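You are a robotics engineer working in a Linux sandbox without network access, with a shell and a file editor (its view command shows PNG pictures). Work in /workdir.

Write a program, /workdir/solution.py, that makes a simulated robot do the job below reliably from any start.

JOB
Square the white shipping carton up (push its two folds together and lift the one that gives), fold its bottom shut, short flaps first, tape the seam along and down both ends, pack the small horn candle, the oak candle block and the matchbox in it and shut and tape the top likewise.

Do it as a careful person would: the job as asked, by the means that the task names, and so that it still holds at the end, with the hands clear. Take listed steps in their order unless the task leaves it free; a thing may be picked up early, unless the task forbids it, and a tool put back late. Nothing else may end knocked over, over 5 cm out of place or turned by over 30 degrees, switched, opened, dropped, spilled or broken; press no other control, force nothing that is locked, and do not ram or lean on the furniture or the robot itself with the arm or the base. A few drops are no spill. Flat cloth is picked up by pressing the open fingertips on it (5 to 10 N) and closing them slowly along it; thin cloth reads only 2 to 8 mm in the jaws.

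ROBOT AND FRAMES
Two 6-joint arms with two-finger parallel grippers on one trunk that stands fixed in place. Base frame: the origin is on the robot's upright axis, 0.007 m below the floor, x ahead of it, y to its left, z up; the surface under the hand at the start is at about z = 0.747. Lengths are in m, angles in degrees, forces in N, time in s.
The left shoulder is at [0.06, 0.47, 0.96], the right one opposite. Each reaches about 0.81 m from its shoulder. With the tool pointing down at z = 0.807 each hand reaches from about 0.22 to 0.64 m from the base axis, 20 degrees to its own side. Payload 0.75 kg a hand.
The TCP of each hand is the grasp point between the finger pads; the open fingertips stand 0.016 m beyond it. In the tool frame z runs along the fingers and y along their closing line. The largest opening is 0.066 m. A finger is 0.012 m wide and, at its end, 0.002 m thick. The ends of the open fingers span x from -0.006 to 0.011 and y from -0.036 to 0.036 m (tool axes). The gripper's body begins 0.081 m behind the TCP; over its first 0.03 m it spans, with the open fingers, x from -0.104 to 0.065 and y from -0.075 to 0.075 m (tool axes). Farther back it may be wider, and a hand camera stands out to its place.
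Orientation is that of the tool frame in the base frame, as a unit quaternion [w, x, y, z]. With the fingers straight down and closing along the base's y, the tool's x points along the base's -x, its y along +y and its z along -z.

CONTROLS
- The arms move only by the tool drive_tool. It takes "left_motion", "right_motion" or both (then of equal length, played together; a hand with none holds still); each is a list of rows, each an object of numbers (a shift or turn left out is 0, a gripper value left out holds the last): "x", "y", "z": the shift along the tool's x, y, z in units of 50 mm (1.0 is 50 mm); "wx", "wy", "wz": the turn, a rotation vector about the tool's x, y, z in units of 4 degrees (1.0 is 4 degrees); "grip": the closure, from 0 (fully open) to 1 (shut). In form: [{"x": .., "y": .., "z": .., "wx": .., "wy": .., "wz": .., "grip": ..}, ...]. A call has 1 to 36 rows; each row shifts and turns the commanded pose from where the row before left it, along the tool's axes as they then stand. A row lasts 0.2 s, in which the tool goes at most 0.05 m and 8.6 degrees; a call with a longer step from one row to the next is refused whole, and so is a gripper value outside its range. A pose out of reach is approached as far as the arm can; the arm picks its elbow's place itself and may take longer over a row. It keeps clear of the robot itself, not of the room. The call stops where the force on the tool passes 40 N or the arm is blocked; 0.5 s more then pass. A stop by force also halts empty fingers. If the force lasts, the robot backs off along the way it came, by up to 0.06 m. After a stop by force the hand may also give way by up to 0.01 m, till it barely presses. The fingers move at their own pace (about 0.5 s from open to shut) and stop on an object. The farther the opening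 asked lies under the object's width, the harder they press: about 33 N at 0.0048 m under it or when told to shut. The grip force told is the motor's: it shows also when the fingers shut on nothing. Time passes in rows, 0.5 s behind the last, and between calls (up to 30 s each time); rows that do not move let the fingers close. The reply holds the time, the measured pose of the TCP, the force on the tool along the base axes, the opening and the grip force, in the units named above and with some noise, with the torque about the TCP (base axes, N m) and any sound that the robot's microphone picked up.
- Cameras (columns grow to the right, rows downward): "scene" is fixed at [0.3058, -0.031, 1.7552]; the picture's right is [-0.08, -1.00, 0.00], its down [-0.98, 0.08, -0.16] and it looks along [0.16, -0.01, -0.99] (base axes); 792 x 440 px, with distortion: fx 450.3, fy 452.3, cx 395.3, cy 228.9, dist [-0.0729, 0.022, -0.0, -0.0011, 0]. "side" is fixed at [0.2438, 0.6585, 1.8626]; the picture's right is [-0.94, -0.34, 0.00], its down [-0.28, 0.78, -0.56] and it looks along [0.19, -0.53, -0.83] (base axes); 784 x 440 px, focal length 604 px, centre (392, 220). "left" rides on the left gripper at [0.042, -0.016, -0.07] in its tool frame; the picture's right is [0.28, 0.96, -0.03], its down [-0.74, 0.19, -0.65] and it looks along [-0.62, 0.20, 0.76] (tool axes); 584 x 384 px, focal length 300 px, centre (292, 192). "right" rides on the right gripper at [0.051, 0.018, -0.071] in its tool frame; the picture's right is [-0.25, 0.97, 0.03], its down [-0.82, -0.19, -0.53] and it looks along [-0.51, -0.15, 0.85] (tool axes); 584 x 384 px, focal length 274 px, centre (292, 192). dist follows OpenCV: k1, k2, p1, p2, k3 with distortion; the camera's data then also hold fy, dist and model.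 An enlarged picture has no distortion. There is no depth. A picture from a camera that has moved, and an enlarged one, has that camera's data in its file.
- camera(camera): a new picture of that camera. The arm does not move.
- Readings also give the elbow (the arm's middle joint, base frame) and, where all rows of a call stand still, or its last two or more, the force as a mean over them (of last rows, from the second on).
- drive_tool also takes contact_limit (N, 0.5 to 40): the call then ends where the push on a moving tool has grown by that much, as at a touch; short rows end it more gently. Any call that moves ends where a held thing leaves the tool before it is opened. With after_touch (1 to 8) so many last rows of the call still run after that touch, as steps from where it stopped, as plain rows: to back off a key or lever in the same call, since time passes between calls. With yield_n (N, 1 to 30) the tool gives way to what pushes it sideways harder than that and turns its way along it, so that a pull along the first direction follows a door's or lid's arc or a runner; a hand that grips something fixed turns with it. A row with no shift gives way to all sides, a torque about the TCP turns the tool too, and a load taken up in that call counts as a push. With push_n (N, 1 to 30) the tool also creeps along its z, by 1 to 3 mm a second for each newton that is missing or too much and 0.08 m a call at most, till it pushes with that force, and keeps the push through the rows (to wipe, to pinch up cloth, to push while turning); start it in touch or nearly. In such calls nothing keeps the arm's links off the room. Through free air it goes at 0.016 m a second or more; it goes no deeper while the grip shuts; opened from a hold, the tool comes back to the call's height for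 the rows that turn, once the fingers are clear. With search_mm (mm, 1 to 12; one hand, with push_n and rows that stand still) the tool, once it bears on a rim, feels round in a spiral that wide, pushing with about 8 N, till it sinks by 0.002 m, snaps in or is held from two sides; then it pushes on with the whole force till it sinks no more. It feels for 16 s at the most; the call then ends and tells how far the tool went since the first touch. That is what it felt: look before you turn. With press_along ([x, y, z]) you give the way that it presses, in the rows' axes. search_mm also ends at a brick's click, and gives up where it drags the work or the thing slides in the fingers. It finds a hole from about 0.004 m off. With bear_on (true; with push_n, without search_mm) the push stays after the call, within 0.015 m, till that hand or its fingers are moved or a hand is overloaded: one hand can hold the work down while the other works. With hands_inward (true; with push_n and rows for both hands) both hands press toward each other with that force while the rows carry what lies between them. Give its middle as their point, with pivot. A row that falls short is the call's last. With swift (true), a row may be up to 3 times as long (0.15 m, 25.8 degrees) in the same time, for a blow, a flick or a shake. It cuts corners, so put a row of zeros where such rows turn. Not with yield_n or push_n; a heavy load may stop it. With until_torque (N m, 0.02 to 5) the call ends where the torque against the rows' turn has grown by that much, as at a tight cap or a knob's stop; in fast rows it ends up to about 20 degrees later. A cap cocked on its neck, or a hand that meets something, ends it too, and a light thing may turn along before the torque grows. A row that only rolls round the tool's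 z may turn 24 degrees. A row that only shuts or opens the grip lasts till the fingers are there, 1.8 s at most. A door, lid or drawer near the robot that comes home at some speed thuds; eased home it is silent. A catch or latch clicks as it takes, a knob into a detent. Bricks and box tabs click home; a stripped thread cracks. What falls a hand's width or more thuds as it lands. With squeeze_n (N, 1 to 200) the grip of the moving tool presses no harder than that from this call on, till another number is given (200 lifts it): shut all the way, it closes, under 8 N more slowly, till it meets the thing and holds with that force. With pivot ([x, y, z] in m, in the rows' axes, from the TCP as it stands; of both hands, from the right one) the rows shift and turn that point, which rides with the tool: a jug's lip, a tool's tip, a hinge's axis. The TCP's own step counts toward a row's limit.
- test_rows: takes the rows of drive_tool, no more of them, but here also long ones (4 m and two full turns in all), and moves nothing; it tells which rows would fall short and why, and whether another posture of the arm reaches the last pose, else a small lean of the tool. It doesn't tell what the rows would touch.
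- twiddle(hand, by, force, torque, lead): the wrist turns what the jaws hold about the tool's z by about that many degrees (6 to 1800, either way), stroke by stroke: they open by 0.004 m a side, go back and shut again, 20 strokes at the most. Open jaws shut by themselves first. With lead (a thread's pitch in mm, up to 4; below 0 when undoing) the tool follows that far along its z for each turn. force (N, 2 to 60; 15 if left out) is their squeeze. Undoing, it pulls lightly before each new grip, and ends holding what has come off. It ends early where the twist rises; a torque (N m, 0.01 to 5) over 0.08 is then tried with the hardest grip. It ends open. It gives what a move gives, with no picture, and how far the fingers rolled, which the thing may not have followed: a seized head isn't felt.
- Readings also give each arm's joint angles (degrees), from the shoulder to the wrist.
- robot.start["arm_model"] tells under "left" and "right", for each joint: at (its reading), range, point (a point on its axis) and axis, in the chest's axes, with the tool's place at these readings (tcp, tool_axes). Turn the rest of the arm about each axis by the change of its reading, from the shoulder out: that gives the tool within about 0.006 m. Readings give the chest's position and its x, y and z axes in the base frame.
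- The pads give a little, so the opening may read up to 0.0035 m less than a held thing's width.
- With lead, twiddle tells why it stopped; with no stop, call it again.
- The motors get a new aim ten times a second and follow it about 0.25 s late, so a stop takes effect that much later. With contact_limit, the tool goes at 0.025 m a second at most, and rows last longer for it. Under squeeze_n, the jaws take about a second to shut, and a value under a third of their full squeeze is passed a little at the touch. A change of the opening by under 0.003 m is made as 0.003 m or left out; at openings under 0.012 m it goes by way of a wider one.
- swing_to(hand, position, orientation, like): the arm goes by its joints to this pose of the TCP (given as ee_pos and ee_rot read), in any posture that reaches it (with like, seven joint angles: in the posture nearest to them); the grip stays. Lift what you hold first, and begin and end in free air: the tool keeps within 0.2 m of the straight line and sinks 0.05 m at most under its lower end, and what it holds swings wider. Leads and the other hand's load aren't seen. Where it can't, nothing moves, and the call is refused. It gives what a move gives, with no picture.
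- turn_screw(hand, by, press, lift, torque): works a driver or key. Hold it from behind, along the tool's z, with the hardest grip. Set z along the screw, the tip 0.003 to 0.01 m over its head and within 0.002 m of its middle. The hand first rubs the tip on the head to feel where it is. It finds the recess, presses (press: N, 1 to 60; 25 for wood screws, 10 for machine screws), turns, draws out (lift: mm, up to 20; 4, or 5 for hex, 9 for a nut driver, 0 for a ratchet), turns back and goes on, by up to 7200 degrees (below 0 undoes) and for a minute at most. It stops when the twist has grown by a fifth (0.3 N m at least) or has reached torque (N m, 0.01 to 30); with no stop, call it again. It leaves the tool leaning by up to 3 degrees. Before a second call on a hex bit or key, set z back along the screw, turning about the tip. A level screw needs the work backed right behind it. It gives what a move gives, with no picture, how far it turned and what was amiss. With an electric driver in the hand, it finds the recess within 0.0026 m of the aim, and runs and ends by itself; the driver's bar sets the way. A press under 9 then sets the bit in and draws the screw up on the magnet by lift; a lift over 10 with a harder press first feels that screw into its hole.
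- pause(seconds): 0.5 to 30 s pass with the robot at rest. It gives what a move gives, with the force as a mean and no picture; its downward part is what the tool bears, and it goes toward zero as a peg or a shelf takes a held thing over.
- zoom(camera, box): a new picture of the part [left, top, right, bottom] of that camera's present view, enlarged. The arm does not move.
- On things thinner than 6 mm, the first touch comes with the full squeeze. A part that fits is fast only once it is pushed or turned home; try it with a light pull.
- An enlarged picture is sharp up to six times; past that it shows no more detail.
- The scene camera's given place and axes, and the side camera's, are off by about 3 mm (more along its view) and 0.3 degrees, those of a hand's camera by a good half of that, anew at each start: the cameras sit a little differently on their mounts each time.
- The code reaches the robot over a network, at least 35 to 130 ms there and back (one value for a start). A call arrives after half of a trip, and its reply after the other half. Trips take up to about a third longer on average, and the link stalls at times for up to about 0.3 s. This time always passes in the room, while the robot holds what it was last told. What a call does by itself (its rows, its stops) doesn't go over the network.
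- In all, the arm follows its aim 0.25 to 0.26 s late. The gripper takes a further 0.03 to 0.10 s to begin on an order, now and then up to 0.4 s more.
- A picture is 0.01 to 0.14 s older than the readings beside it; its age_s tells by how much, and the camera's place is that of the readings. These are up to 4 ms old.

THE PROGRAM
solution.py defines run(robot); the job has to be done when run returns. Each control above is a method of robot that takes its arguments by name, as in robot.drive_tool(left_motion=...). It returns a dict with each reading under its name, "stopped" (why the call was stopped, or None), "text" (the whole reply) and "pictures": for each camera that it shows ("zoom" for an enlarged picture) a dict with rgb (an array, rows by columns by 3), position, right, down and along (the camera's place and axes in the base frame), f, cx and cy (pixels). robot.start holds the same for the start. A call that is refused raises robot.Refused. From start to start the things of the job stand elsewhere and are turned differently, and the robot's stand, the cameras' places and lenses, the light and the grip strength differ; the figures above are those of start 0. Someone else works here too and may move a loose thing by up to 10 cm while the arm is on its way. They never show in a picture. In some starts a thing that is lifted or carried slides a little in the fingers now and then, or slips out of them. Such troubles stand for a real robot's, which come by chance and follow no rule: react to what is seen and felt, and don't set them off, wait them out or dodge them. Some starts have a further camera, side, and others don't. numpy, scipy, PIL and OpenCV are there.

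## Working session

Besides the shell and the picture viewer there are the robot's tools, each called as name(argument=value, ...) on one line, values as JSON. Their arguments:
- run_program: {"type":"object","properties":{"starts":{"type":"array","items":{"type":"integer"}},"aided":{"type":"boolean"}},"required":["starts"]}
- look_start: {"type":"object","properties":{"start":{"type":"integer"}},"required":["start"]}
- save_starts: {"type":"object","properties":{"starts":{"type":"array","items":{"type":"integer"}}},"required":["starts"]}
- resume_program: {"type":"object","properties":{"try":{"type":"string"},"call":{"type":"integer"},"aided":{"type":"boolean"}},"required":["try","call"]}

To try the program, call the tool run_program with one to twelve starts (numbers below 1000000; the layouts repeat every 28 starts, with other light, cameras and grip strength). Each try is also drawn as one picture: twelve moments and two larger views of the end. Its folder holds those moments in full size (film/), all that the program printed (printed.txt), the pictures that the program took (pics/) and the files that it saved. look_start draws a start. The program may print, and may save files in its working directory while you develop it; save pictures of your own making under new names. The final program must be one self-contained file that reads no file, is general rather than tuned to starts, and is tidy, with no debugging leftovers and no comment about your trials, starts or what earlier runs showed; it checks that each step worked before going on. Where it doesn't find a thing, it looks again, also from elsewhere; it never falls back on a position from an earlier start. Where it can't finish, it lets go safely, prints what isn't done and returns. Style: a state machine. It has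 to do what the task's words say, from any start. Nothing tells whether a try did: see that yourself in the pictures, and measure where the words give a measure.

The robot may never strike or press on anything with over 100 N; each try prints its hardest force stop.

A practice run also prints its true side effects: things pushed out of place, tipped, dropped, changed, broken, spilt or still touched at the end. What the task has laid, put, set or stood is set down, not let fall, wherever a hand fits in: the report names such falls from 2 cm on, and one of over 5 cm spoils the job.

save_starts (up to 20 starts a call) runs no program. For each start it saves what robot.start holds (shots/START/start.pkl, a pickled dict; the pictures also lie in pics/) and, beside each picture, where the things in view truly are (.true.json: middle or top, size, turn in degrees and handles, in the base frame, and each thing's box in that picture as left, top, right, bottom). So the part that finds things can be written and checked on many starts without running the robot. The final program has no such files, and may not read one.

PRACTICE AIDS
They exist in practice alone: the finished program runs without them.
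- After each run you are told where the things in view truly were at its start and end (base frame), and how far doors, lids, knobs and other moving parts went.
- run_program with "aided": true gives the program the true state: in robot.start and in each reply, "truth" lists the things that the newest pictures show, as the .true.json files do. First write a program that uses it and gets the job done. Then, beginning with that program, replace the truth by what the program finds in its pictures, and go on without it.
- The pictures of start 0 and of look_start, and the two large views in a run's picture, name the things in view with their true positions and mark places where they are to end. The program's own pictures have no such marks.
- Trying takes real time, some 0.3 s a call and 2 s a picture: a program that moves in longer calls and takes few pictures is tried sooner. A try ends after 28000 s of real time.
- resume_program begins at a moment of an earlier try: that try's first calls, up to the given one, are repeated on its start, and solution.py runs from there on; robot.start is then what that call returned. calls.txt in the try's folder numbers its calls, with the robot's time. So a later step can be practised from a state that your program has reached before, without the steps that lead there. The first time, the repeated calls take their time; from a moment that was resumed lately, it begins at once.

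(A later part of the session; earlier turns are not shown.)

```bash
cd /workdir && wc -l src/*.py exp/j1.py tools/*
```

```text
   116 src/00_head.py
   207 src/10_motion.py
   156 src/20_carton.py
   149 src/25_things.py
   324 src/30_vision.py
   233 src/40_body.py
   150 src/50_watch.py
   170 src/55_hands.py
   458 src/60_job.py
    68 exp/j1.py
     3 tools/b.sh
    53 tools/calfit.py
     5 tools/calls.py
    24 tools/calmodel.py
    58 tools/dry.py
    32 tools/env.py
    20 tools/fric.py
    17 tools/fric2.py
    11 tools/jerr.py
     4 tools/last.sh
    19 tools/layouts.py
     2 tools/mk.sh
    15 tools/mont.py
     8 tools/more.py
     7 tools/plot.py
    34 tools/rect.py
    16 tools/scan1.py
    46 tools/smoke.py
     4 tools/x.sh
  2409 total
```

```bash
cd /workdir && cat src/55_hands.py src/60_job.py
```

```text
# ---------------------------------------------------------------- handling

PAD = vec(0.004, 0, 0)             # where the fingers pinch a flap
HEEL = vec(0.011, 0, 0.016)        # the corner of a leaning fingertip that touches down
TOE = vec(-0.003, 0, 0.016)        # and the one that leads
GRASP_LEANS = 25, 15, 35


def shoved(box, balls, step, stance, friction):
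    """The poses that a box on the table goes through while these balls push it, step by step.

    `stance` is how far from its middle it rubs on the table, as a share of its half diagonal.
    """
    centre, R, half = box
    gyration = half[:2] @ half[:2] * stance ** 2
    for k in itertools.count():
        local = level((balls[:, :3] + step * k - centre) @ R)
        nearest = np.clip(local, -half, half)
        depths = balls[:, 3] - np.linalg.norm(local - nearest, axis=1)
        i = depths.argmax()
        if 0 < depths[i] < balls[i, 3]:
            normal, swing = unit(nearest[i] - local[i]), cross(Z, nearest[i])
            sticking = step @ R - swing * (step @ R @ swing) / (gyration + swing @ swing)
            tangent = cross(Z, normal)
            force = normal + tangent * np.clip(sticking @ tangent / max(sticking @ normal, 1e-9), -friction, friction)
            force *= depths[i] / max(1 + (swing @ force) * (swing @ normal) / gyration, 0.3)
            centre, R = centre + R @ force, rot_z(swing @ force / gyration) @ R
        yield Box(centre, R, half)


class Hands(Watch):
    """Chooses among ways of doing a thing, and takes and puts down loose things."""

    def merit(self, runs, but=None):
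        """How many degrees of the joints, or millimetres of room, runs of way points have to spare."""
        plans = {arm: arm.plan(run) for arm, run in runs.items()}
        worst = min(easy for easy, _ in plans.values())
        if worst < -20:
            return worst
        balls = [[arm.balls(q, way.opening) for q, way in zip(plans[arm][1], run)] for arm, run in runs.items()]
        gaps = [ball_gap(a, b) - 0.005 for a, b in zip(*balls)] if len(balls) == 2 else []
        swept = np.vstack([b[7:] for path in balls for b in path])
        gaps += [box_gap(swept, [PLATFORM]) - 0.003, ball_gap(swept, self.clutter(but))]
        if but:
            gaps.append(box_gap(swept, self.carton.boxes))
        return min(worst, 1000 * min(gaps))

    def choose(self, build, options, but=None):
        """The merit of the first options with which build() gives easy runs, or else of the best, and the options."""
        tried = []
        for option in itertools.product(*options):
            tried.append((self.merit(build(*option), but), option))
            if tried[-1][0] > 4:
                break
        return max(tried, key=lambda t: t[0])

    def approach(self, build, *options, kind=None):
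        """Brings the hands to where the runs of build() begin and looks again from there; gives the runs."""
        for _ in range(4):
            option = self.choose(build, options, kind)[1]
            runs = build(*option)
            self.reach(runs)
            if kind:
                self.see_thing(kind, *runs)
            else:
                self.glance(*runs)
            runs = build(*option)
            if all(norm(run[0].p - arm.way.p) < 0.02 and angle_between(run[0].R, arm.way.R) < 12
                   for arm, run in runs.items()):
                return runs
        raise Trouble('the work does not stay in its place')

    def descend(self, runs, speed=0.06):
        """Goes exactly to the second way points of the runs and slowly on through the rest."""
        self.move(part(runs, 0, 2))
        self.settle(*runs)
        self.move(part(runs, 2), speed)

    def grasp_run(self, arm, thing, *option):
        way = thing.grasp(*option)
        return {arm: [backed(way, 0.09), backed(way, 0.04), way, backed(way, 0, Z * 0.085)]}

    def pick(self, arm, kind, *options):
        runs = self.approach(lambda *option: self.grasp_run(arm, self.things[kind], *option), *options, kind=kind)
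        self.descend(part(runs, 0, 3))
        self.jaws(0, arm, squeeze_n=kind.squeeze)
        thing = self.things[kind]
        askew = wrap(bearing(arm.way.R[:, 1]) - bearing(thing.R[:, 1]) - kind.turns[0], 90)
        arm.grip, arm.busy = thing.nudged(vec(0, 0, 0, askew, 0)).gripped(*arm.way[:2]), True
        self.check_grip(arm)
        self.move({arm: arm.shifted(Z * 0.085)}, 0.06)
        self.check_grip(arm)

    def holds(self, arm):
        return arm.grip is not None and abs(arm.width + 0.002 - arm.grip.width) < 0.009

    def check_grip(self, arm):
        if not self.holds(arm):
            raise Trouble('the %s is not in the jaws' % arm.grip.name)

    def release(self, arm):
        arm.grip, arm.busy = None, False
        self.jaws(min(OPEN, arm.width + 0.016), arm, squeeze_n=200)

    def laying_run(self, arm, thing):
        way = placed(thing.centre, thing.R @ arm.grip.R.T, at=arm.grip.centre)
        return {arm: [backed(way, 0, Z * 0.085), way]}

    def put(self, arm, thing):
        """Lays what the arm holds down in the pose of `thing`."""
        runs = self.laying_run(arm, thing)
        self.reach(runs)
        self.check_grip(arm)
        self.move(runs, 0.06)
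        self.things[type(thing)] = thing
        self.release(arm)
        self.move({arm: [backed(arm.way, 0.03), backed(arm.way, 0.03, Z * 0.06)]})

    def put_back(self, arm):
        home = self.things[type(arm.grip)]
        poses = [home.nudged(vec(0, 0, 0, turned, 0)) for turned in (0, 5, -5, 10, -10)]
        self.put(arm, *self.choose(lambda pose: self.laying_run(arm, pose), [poses], type(home))[1])

    def shove(self, box_now, cost, stances, kind=None):
        """Pushes a boxy thing over the table with shut fingertips, to the cheapest pose; gives that pose."""
        box = box_now()

        def build(arm, stance, start, stroke):
            centre, R, _ = box_now()
            point = level(centre + R @ start) + Z * self.table
            first = placed(point, leaning(heading(bearing(point - arm.shoulder) + stance[1] * arm.sign), stance[0]), 0, at=HEEL)
            last = backed(first, 0, R @ stroke)
            return {arm: [backed(first, 0, Z * 0.085), backed(first, 0, Z * 0.045), first, last,
                          backed(last, 0, Z * 0.085 - R @ stroke * 0.1)]}

        pushes = []
        starts = np.vstack([rectangle(*box.half[:2] + gap, 0, [1, 1]) for gap in (0.014, 0.035)]).reshape(-1, 3)
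        for arm, start, stance in itertools.product(self.arms, starts, stances):
            first = build(arm, stance, start, ZERO)[arm][2]
            easy, path = arm.plan([first])
            balls = arm.balls(path[0], 0.0) if easy > 0 else None
            if balls is None or box_gap(balls, [box]) < 0.005:
                continue
            balls = balls[balls[:, 2] - balls[:, 3] / 2 < box.centre[2] + box.half[2]]
            for toward in range(0, 360, 30):
                step = heading(toward) * 0.003
                poses = enumerate(shoved(box, balls, box.R @ step))
                pushes += [(cost(pose) + 0.0003 * k, pose, (arm, stance, start, step * k))
                           for k, pose in itertools.islice(poses, 9, 22 + int(box.half[0] * 300), 3) if step @ start < 0]
        for price, pose, option in sorted(pushes, key=lambda push: push[0]):
            rim = pose.centre + rectangle(*pose.half[:2], 0, [1, 1]).reshape(-1, 3) @ pose.R.T
            if (price < cost(box) and self.ground.margin(rim).min() > -0.02 and box_gap(self.clutter(kind), [pose]) > 0
                    and self.merit(build(*option), kind) > 0):
                self.descend(self.approach(lambda: build(*option), kind=kind))
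                return pose
        raise Trouble('there is no way to push it to a better place')

    def let_go(self):
        """Lays down what the hands carry, and takes them off the work."""
        for arm in self.arms:
            self.anchor(arm)
        for arm in self.arms:
            if not self.holds(arm):
                self.release(arm)
                self.move({arm: backed(arm.way, 0.03, Z * 0.03)}, 0.06)
        for arm in self.arms:
            if self.holds(arm):
                self.put_back(arm)


# ---------------------------------------------------------------- the job

# Where the carton is worked on (x, y and yaws, the best first): with its ends, or its sides, toward the hands.
UPRIGHT = [(x, y, yaw) for yaw in (-85, -70, -55) for y in (-0.085, -0.1) for x in (0.375, 0.39, 0.405)]
CROSSWISE = [(x, y, -90) for y in (-0.045, -0.03, -0.06) for x in (0.385, 0.37, 0.4, 0.415)]
LENGTHWISE = [(x, y, -18) for x in (0.4, 0.415, 0.43) for y in (-0.09, -0.075, -0.105)]
OPENING_OPTIONS = [(0, -0.015, 0.015)]   # how far from the middle of the folds
STANDING_OPTIONS = [(45, 55, 62)]        # the slope of the hand
# Where each thing goes in the carton (to the right, away from the robot), and how the hand rolls to get there.
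BERTHS = {Horn: (-0.008, -0.04, -20), Block: (-0.015, 0.036, 20), Matchbox: (0.06, 0.038, 20)}


class Job(Hands):
    """The states. Each does one step, looks whether it worked, and gives the next state."""

    def __init__(self, robot):
        super().__init__(robot)
        self.packed = []

    # -- making room

    def take_stock(self):
        for arm in self.arms:
            self.anchor(arm)
        self.look_round()
        for kind in (Gun,) + GOODS[::-1]:
            self.find(kind)
        self.ground.add(self.things.values())
        return self.clear

    def clear(self):
        """Moves the goods that lie in the way, or awkwardly, to a plain place in front of the left arm."""
        for kind in GOODS:
            thing = self.things[kind]
            handy = self.choose(lambda *o: self.grasp_run(self.left, thing, *o), (kind.turns, GRASP_LEANS[:1]), kind)[0]
            if handy < 2 or (thing.balls[:, 1] - thing.balls[:, 3]).min() < 0.16 or box_gap(thing.balls, self.carton.boxes) < 0.07:
                self.park(kind)
                return self.clear
        return self.align

    def park(self, kind):
        """One move toward that: the left hand takes it there, the right hands it over, or it is pushed round."""
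        thing = self.things[kind]
        turns = [turned + half + askew for askew in (0, kind.play, -kind.play) for half in (0, 180) for turned in kind.turns]
        options = turns, (25, 10, 40, 55), (0, 8, -8)
        for arm in self.arms:
            if self.choose(lambda *option: self.grasp_run(arm, thing, *option), options, kind)[0] > 0:
                self.pick(arm, kind, *options)
                return self.put(arm, self.parking_place(arm, kind))

        def cost(box):
            spans = [level(box.centre - arm.shoulder) for arm in self.arms]
            return min(norm(span) + 0.0015 * abs(wrap(bearing(box.R[:, 0]) - bearing(span), min(kind.symmetry, 180)))
                       for span in spans)

        self.find(kind, self.shove(lambda: self.things[kind].box, cost, ((15, 0), (30, 0), (45, 0)), kind).centre)

    def parking_place(self, arm, kind):
        if arm is self.left:
            region, best, leans = self.ground.plain & (PLAN[..., 0] > 0.4) & (PLAN[..., 1] > 0.25), vec(0.47, 0.55, 0), [25]
        else:
            region, best, leans = self.ground.room > 0.05, vec(0.42, 0, 0), [25, 40]
        spots = PLAN[::7, ::7][region[::7, ::7]]
        apart = cdist(spots, level(self.clutter(kind)[:, :3])).min(axis=1)
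        spots = spots[np.argsort(np.linalg.norm(spots - best, axis=1) - 10 * np.minimum(apart, 0.11))]
        for spot, yaw in itertools.product(spots[:150], (0, 25, -25, 50, -50, 180, 155, 205, 90, 65, 115, 270, 245, 295)):
            thing = kind(spot + Z * (self.table + 0.002), turn(Z, yaw), arm.grip.size)
            if self.merit(self.laying_run(arm, thing), kind) > 3 and self.choose(
                    lambda *option: self.grasp_run(self.left, thing, *option), (kind.turns, leans), kind)[0] > 4:
                return thing
        raise Trouble('there is no free place for the %s' % kind.name)

    def align(self):
        """Pushes the flat carton to where both hands can open it and stand it up."""
        opening = self.choose(lambda *option: self.opening_runs(self.carton, *option), OPENING_OPTIONS)[0]
        ajar = self.carton.opened(23).resting(self.table)
        standing = self.choose(lambda *option: self.standing_run(ajar, *option), STANDING_OPTIONS)[0]
        if min(opening, standing) > -1:
            return self.open_up

        def box():
            return Box(self.carton.centre, turn(Z, bearing(self.carton.R[:, 0])),
                       vec((LENGTH + WIDTH) / 2, HALF_WALL + FLAP, FLAT_HEIGHT))

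        def cost(pose):
            return (np.hypot(norm(level(pose.centre - vec(0.42, -0.14, 0))), 0.003 * wrap(bearing(pose.R[:, 0]) + 90))
                    + 4 * max(0, 0.05 - box_gap(self.clutter(), [pose])))

        pose = self.shove(box, cost, ((0, 0), (12, 0), (15, 130)))
        self.see_flat(Carton.lying(pose.centre, bearing(pose.R[:, 0]), self.carton.corner))
        return self.align

    def spot(self, carton, places):
        """The carton at the first of these places where it has room."""
        def room(placed_carton):
            feet = strokes_round(placed_carton.corners(), [2] * 4).reshape(-1, 3)
            return min(0.015, self.ground.margin(feet).min(), box_gap(self.clutter(), placed_carton.boxes) - 0.01)

        return max((carton.stood(*place) for place in places), key=room)

    # -- squaring up

    def opening_runs(self, flat, aside):
        """The left hand stops the lower fold, the right pushes the other against it and lifts it."""
        u = unit(level(flat.R[:, 0]))
        stop = level(flat.corners()[0]) + Z * (self.table + 0.002) + cross(Z, u) * aside
        hinge = stop + u * LENGTH

        def left(out=0.0, up=0.0, push=0):
            return placed(stop - u * out + Z * up, leaning(u, 27), 0.05, u * push, TOE)

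        def right(angle, out=0.0, up=0.0, push=0):
            fold = hinge + u * (WIDTH * cos(angle) + 0.0015) + Z * max(0, WIDTH * sin(angle) - 0.005)
            return placed(fold + u * out + Z * up, leaning(-u, np.clip(angle + 1, 10, 25)), 0.05, -u * push, TOE)

        start = flat.corner
        pairs = [(left(0.012, 0.08), right(start, 0.012, 0.08)), (left(0.009, 0.006), right(start, 0.009, 0.006))]
        strokes = [(0, 0), (0, 6), (3.5, 12), (5, 14), (6.5, 16), (9.5, 16), (14, 10), (20, 8), (35, 5), (50, 4),
                   (70, 3), (55, 0), (40, 0), (25, 0), (15, 0)]
        pairs += [(left(push=push), right(max(angle, start), push=push)) for angle, push in strokes
                  if push == 0 or angle > start - 2.5]
        pairs += [(left(0.01), right(15, 0.01)), (left(0.01, 0.09), right(15, 0.01, 0.08))]
        return dict(zip(self.arms, map(list, zip(*pairs))))

    def open_up(self):
        runs = self.approach(lambda *option: self.opening_runs(self.carton, *option), *OPENING_OPTIONS)
< truncated lines 299-323 >
...lifted, over = placed(pinch + Z * 0.08 + away * 0.02, hand(slope + 4), 0, at=PAD), backed(down, 0.03)
        return {self.right: run + [lifted, backed(blend(lifted, over, 0.5), 0, Z * 0.02), over, down]}

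    def standing_place(self):
        hanging = Carton(ZERO, frame(Z, x=-Y), 20).resting(self.table)
        return self.spot(hanging, UPRIGHT)

    def stand_up(self):
        arm = self.right
        runs = self.approach(lambda *option: self.standing_run(self.carton, *option), *STANDING_OPTIONS)
        self.descend(part(runs, 0, 4), 0.08)
        self.pinch(arm)
        self.move(part(runs, 4, -1), 0.08)
        self.wait(6)
        self.settle(arm)
        self.move(part(runs, -1), 0.03)
        self.leave(0.02, arm)
        self.see_carton(self.standing_place(), self.carton)
        return self.square if self.carton.R[2, 2] > 0.9 else self.stand_up

    def pinch(self, *arms):
        self.jaws(0, *arms, squeeze_n=200)
        if not all(0.001 < arm.width < 0.007 for arm in arms):
            raise Trouble('the flap is not in the jaws')

    def square(self):
        """Each hand pinches a short flap, and both swing the walls well past square and back."""
        goal = self.spot(self.carton.opened(90), CROSSWISE)

        def build(lean):
            start = np.r_[self.carton.centre[:2], bearing(self.carton.R[:, 0]), self.carton.corner, 0, lean]
            aloft = vec(0.31, -0.09, -90, 158, 0.05, 0)
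            end = np.r_[goal.centre[:2], bearing(goal.R[:, 0]), 90, 0, 0]

            def ways(pose, higher=0.0, steeper=0, opening=0.0):
                x, y, yaw, corner, up, tilt = pose
                carton = self.carton.stood(x, y, yaw).opened(corner)
                return [placed(carton.flap(2 - arm.sign).point(0.052, 0) + Z * (up + higher),
                               leaning(heading(yaw + corner), tilt + steeper), opening, at=PAD) for arm in self.arms]

            pairs = [ways(start, 0.07, 12, 0.028), ways(start, 0.046, 8, 0.028), ways(start, 0, 0, 0.028)]
            pairs += [ways(start + (aloft - start) * t, 0.05 * t * (1 - t)) for t in np.linspace(0, 1, 7)]
            pairs += [ways(aloft + (end - aloft) * t, 0.02 * t) for t in (0.33, 0.67, 1)] + [ways(end)]
            return dict(zip(self.arms, map(list, zip(*pairs))))

        runs = self.approach(build, (0, 4, 8, 12))
        self.descend(part(runs, 0, 3))
        self.pinch(*self.arms)
        self.move(part(runs, 3, -4))
        self.wait(4)
        self.move(part(runs, -4), 0.08)
        self.leave(0.05, *self.arms)
        self.see_carton(goal.opened(88))
        return self.fold_short if abs(self.carton.corner - 90) < 6 else self.square

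    def leave(self, opening, *arms):
        """Opens the jaws and draws them off the flaps."""
        self.jaws(opening, *arms)
        ways = {}
        for arm in arms:
            way = backed(arm.way, 0.055)
            sideways = cross(way.p - arm.shoulder, Z)
            ways[arm] = max((swung(way, way.p, sideways, lean) for lean in (0, 5, 10, 15)),
                            key=lambda option: min(arm.plan([option])[0], 3))
        self.move(ways, 0.1)

    # -- moving the standing carton

    def bring(self, station):
        """Takes the carton by a long flap and swings it round to its place."""
        goal = self.spot(self.carton, station)
        if np.abs(goal.corners() - self.carton.corners()).max() < 0.016:
            return

        def build(arm, side, end, lean):
            flap = self.carton.facing(-(X + Y) * side, LONG)
            R = frame(-flap.along(np.clip(flap.angle, -25, 25)), x=flap.crease * end) @ turn(Y, -lean)
            way = placed(flap.point(0.052), R, 0.03 + 0.0006 * max(0, flap.angle - 25), at=PAD)
            turned, step = wrap(bearing(goal.R[:, 0]) - bearing(self.carton.R[:, 0])), level(goal.centre - self.carton.centre)
            return {arm: [backed(way, 0.08), backed(way, 0.05), way]
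                    + [swung(way._replace(opening=0), self.carton.centre, Z, turned * t, step * t + Z * 0.004 * (t < 1))
                       for t in np.linspace(0, 1, 7)]}

        runs = self.approach(build, self.arms[::-1], (1, -1), (1, -1), (0, 12, -12, 24))
        self.descend(part(runs, 0, 3))
        self.pinch(*runs)
        self.move(part(runs, 3))
        self.leave(0.03, *runs)
        self.see_carton(goal)

    # -- flaps

    def upper_folds(self, walls):
        return self.carton.folds[self.carton.upper, list(walls)]

    def fold_short(self):
        """Pushes both short flaps far in and holds them there, so that they spring back to level."""
        self.bring(CROSSWISE)

        def run(arm):
            flap = self.carton.facing(-Y * arm.sign, SHORT)
            away = flap.crease * np.sign(flap.crease[0])

            def way(angle, push=0, up=0.0):
                lean, radius = np.interp(angle, (-20, 60, 90), (50, 22, 8)), np.interp(angle, (30, 90), (0.055, 0.035))
                R = frame(-Z * cos(lean) - flap.out * sin(lean) + away * sin(np.interp(angle, (60, 90), (0, 8))), x=-away)
                normal = flap.normal(angle)
                return placed(flap.point(radius, angle) + normal * 0.004 + Z * up, R, 0, -normal * push)

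            return ([way(min(flap.angle, 70) - 18, up=0.04), way(min(flap.angle, 85) - 15), way(flap.angle)]
                    + [way(angle, np.interp(angle, (30, 90), (4, 7))) for angle in np.linspace(flap.angle + 10, 145, 8)]
                    + [way(120), way(100), way(70), way(70, up=0.09)])

        runs = self.approach(lambda: {arm: run(arm) for arm in self.arms})
        self.descend(part(runs, 0, -4), 0.05)
        self.wait(20)
        self.move(part(runs, -4), 0.07)
        self.see_carton(self.carton.folded(SHORT, 88))
        return self.fold_long if self.upper_folds(SHORT).min() > 80 else self.fold_short

    def fold_long(self):
        """Folds both long flaps shut and holds them, so that they spring back only part of the way."""
        self.bring(LENGTHWISE)

        def run(arm):
            flap = self.carton.facing(-Y * arm.sign, LONG)

            def way(angle, push=0, out=0.0, up=0.0):
                normal = flap.normal(angle)
                return placed(flap.point(0.06, angle) + normal * 0.003 + flap.out * out + Z * up,
                              leaning(-flap.out, np.interp(angle, (-20, 10), (70, 55))), 0.06, -normal * push, HEEL)

            return ([way(flap.angle, 0, 0.05, 0.06), way(flap.angle, 0, 0.02, 0.005), way(flap.angle)]
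                    + [way(angle, 5) for angle in np.linspace(flap.angle + 5, 90, 8)] + [way(90, 10)]
                    + [way(70), way(50), way(30), way(30, 0, 0.06, 0.04)])

        runs = self.approach(lambda: {arm: run(arm) for arm in self.arms})
        self.descend(part(runs, 0, -4), 0.04)
        self.wait(15)
        self.move(part(runs, -4), 0.07)
        self.see_carton(self.carton.folded(LONG, 53))
        return self.tape if self.upper_folds(LONG).min() > 40 else self.fold_long

    def flare(self):
        """Bends the top flaps outward, to make room for the hand."""
        for walls, station in ((LONG, None), (SHORT, CROSSWISE)):
            if self.upper_folds(walls).max() < -12:
                continue
            if station:
                self.bring(station)

            def run(arm, nearer, lean):
                flap = self.carton.facing(-Y * arm.sign, walls)
                away = flap.crease * np.sign(flap.crease[0])

                def way(angle, tilt, opening=0.0, radius=0.052):
                    return placed(flap.point(radius, angle) - away * nearer, turn(flap.crease, tilt) @ leaning(away, lean),
                                  opening, at=PAD)

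                first = way(flap.angle, -12, 0.05, 0.07)
                return ([backed(first, 0.065), backed(first, 0.035), first, way(min(flap.angle, 5), -12, 0.05)]
                        + [way(angle, angle) for angle in (-12, -30, -45, -35, -22)])

            runs = self.approach(lambda *option: {arm: run(arm, *option) for arm in self.arms},
                                 (0, 0.03, 0.06) if walls is LONG else (0, 0.025), (0, 12, 24))
            self.descend(part(runs, 0, 4))
            self.pinch(*self.arms)
            self.move(part(runs, 4, -2))
            self.wait(4)
            self.move(part(runs, -2))
            self.leave(0.025, *self.arms)
            self.see_carton(self.carton.folded(walls, -21))
            return self.flare
        self.bring(CROSSWISE)
        return self.pack

    def turn_over(self):
        """The right hand pinches a long top flap by its near edge, rolls the carton over and sets it down."""
        left, right = self.arms

        def build(pitch, x, y, yaw):
            carton = self.carton
            u = carton.lengthwise(X)
            a = cross(Z, u)
            edge = level(carton.facing(a, LONG, TOP).point(0.055)) - u * 0.088 + Z * (self.table + 0.018)
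            R = leaning(u, 90 - pitch)
            press = placed(carton.lid - u * 0.02 + a * 0.035, leaning(-a, 40), 0.06, at=HEEL)
            pressing = press._replace(force=-Z * 14)
            run = [placed(edge - u * back + Z * up, R, 0.024, u * push)
                   for back, up, push in ((0.05, 0.07, 0), (0.04, 0.012, 0), (0.028, 0, 0), (0, 0, 4))]
            middle = R.T @ (level(carton.centre) + Z * (self.table + 0.09) - edge) + TIP
            run.append(placed(edge + Z * 0.05, R, 0))
            for t in np.linspace(0.125, 1, 8):
                R = leaning(heading(bearing(u) * (1 - t) + yaw * t), 90 - pitch * (1 - t)) @ turn(Z, -180 * t)
                run.append(placed(level(carton.centre) * (1 - t) + vec(x, y, 0) * t + Z * (self.table + 0.17), R, 0, at=middle))
            u, a = heading(yaw), heading(yaw + 90)
            foot = vec(x, y, self.table) - a * 0.077 + u * 0.114
            run += [placed(foot + turn(a, tilt) @ (Z * 0.163 - u * 0.202), R, 0) for tilt in np.linspace(pitch, 0, 4)]
            return {left: [backed(press, 0, Z * 0.06), backed(press, 0, Z * 0.015), pressing, pressing], right: run}

        runs = self.approach(build, (30, 35, 40, 45), (0.44, 0.46), (-0.05, -0.08), (10, 0))
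        self.descend(part(runs, 0, 4), 0.03)
        self.pinch(right)
        self.move({left: [left.shifted(), backed(left.way, 0.06, Z * 0.03)], right: right.shifted()})
        self.retire(left)
        self.move({right: runs[right][4]}, 0.06)
        self.move({right: runs[right][5:-4]}, spin=25)
        self.move({right: runs[right][-4:]}, 0.05)
        u = right.way.R[:, 2]
        carton = self.carton
        centre = right.point() + u * 0.088 + cross(Z, u) * 0.077
        goal = carton.moved(turn(carton.R[:, 0], 180), carton.centre).stood(*centre[:2], bearing(u))
        self.jaws(0.02, right)
        self.move({right: [backed(right.way, 0.035, Z * 0.01), backed(right.way, 0.03, Z * 0.1)]}, 0.08)
        self.see_carton(goal, carton)
        return self.flare if self.carton.upper == TOP else self.turn_over

    # -- packing

    def packing_run(self, kind):
        grip = self.left.grip
        along, across, roll = BERTHS[kind]
        u = self.carton.lengthwise(-Y)
        lean = np.degrees(np.arccos(-grip.R[2, 2]))
        floor = level(self.carton.centre) + Z * (self.table + 0.008)
        berth = placed(floor + u * along + cross(Z, u) * across + Z * abs(sin(roll)) * grip.width / 2,
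                       turn(u, roll) @ leaning(u, lean), at=grip.centre)
        aside = -u * (along + 0.03)
        return {self.left: [backed(berth, 0, Z * 0.19 + aside), backed(berth, 0, Z * 0.08 + aside * 0.35), berth,
                            backed(berth, 0, turn(u, roll) @ Z * 0.04 - u * 0.01), backed(berth, 0, Z * 0.19 + aside)]}

    def pack(self):
        arm = self.left
        for kind in GOODS:
            if kind in self.packed:
                continue
            self.pick(arm, kind, kind.turns, GRASP_LEANS)
            self.see_carton()
            runs = self.packing_run(kind)
            self.reach(runs)
            self.descend(part(runs, 0, 3), 0.05)
            self.check_grip(arm)
            self.release(arm)
            self.packed.append(kind)
            del self.things[kind]
            self.move(part(runs, 3), 0.08)
            return self.pack
        self.see_carton()
        return self.fold_short

    # -- taping

    def tape(self):
        left, right = self.arms
        self.pick(right, Gun, (0, 5, -5, 10, -10), [Gun.lean])
        u = self.carton.lengthwise(X)
        a = cross(Z, u)

        def roller(x, z, tilt, along=0, down=0):
            gun = frame(-a, x=-Z * cos(tilt) - u * sin(tilt))
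            return placed(self.carton.lid + (u * x + Z * z) / 1000, gun @ right.grip.R.T, 0, u * along - Z * down,
                          right.grip.at(Gun.roller + Z * 29))

        def pressing(point, R, push):
            way = placed(point, R, OPEN, at=HEEL)
            return [backed(way, 0, Z * 0.08), backed(way, 0, Z * 0.035),
                    backed(way, 0, Z * 0.015)._replace(force=-Z * push * 0.6), way._replace(force=-Z * push)]

        self.reach({right: [roller(150, 40, -5), roller(145, -64, 5), roller(0, 12, -5), roller(-101, 12, -5)]})
        self.see_gun()
        runs = self.approach(lambda: {left: pressing(self.carton.lid - u * 0.04, leaning(heading(bearing(u) - 24), 42), 20)})
        self.descend(runs, 0.04)
        left.busy = True
        self.carton = self.carton.folded(range(4), 90)
        self.move({right: roller(145, -64, 5)}, 0.08)
        self.settle(right)
        self.move({right: [roller(126, -64, 5), roller(126, -64, 5, -6), roller(126, -8, 5, -6)]}, 0.04)
        self.move({right: [roller(128, -6, 5), roller(126, 24, 0), roller(101, 24, -5), roller(101, 12, -5),
                           roller(101, 12, -5, 0, 9), roller(40, 12, -5, 0, 9)]}, 0.04)
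        self.move({left: left.shifted(Z * 0.04 - u * 0.03)}, 0.05)
        runs = {left: pressing(self.carton.lid + a * 0.052, leaning(-a, 55), 18)}
        self.reach(runs)
        self.move(runs, 0.06)
        self.move({right: [roller(-101, 12, -5, 0, 9), roller(-101, 19, -5)]}, 0.04)
        self.wring(right, [self.carton.lid + (u * x + Z * z) / 1000 for x, z in ((-101, 30), (-140, 30))], roller(-145, -5, -50))
        self.move({right: [roller(-132, -8, -50), roller(-126, -8, -50, 7), roller(-126, -60, -50, 7), roller(-126, -38, -50, 7)]}, 0.04)
        self.move({right: [roller(-140, -40, -50), roller(-165, 0, -45), roller(-160, 70, -40), roller(-100, 110, -40)]}, 0.08)
        self.move({left: [left.shifted(), left.shifted(Z * 0.06 + a * 0.06)]})
        left.busy = False
        self.put_back(right)
        self.see_carton()
        return self.turn_over if self.carton.upper == BOTTOM else self.finish

    def see_gun(self):
        pass

    def finish(self):
        for arm in self.arms:
            self.retire(arm)


def run(robot):
    job = Job(robot)
    state = job.take_stock
    while state:
        state = state()
```

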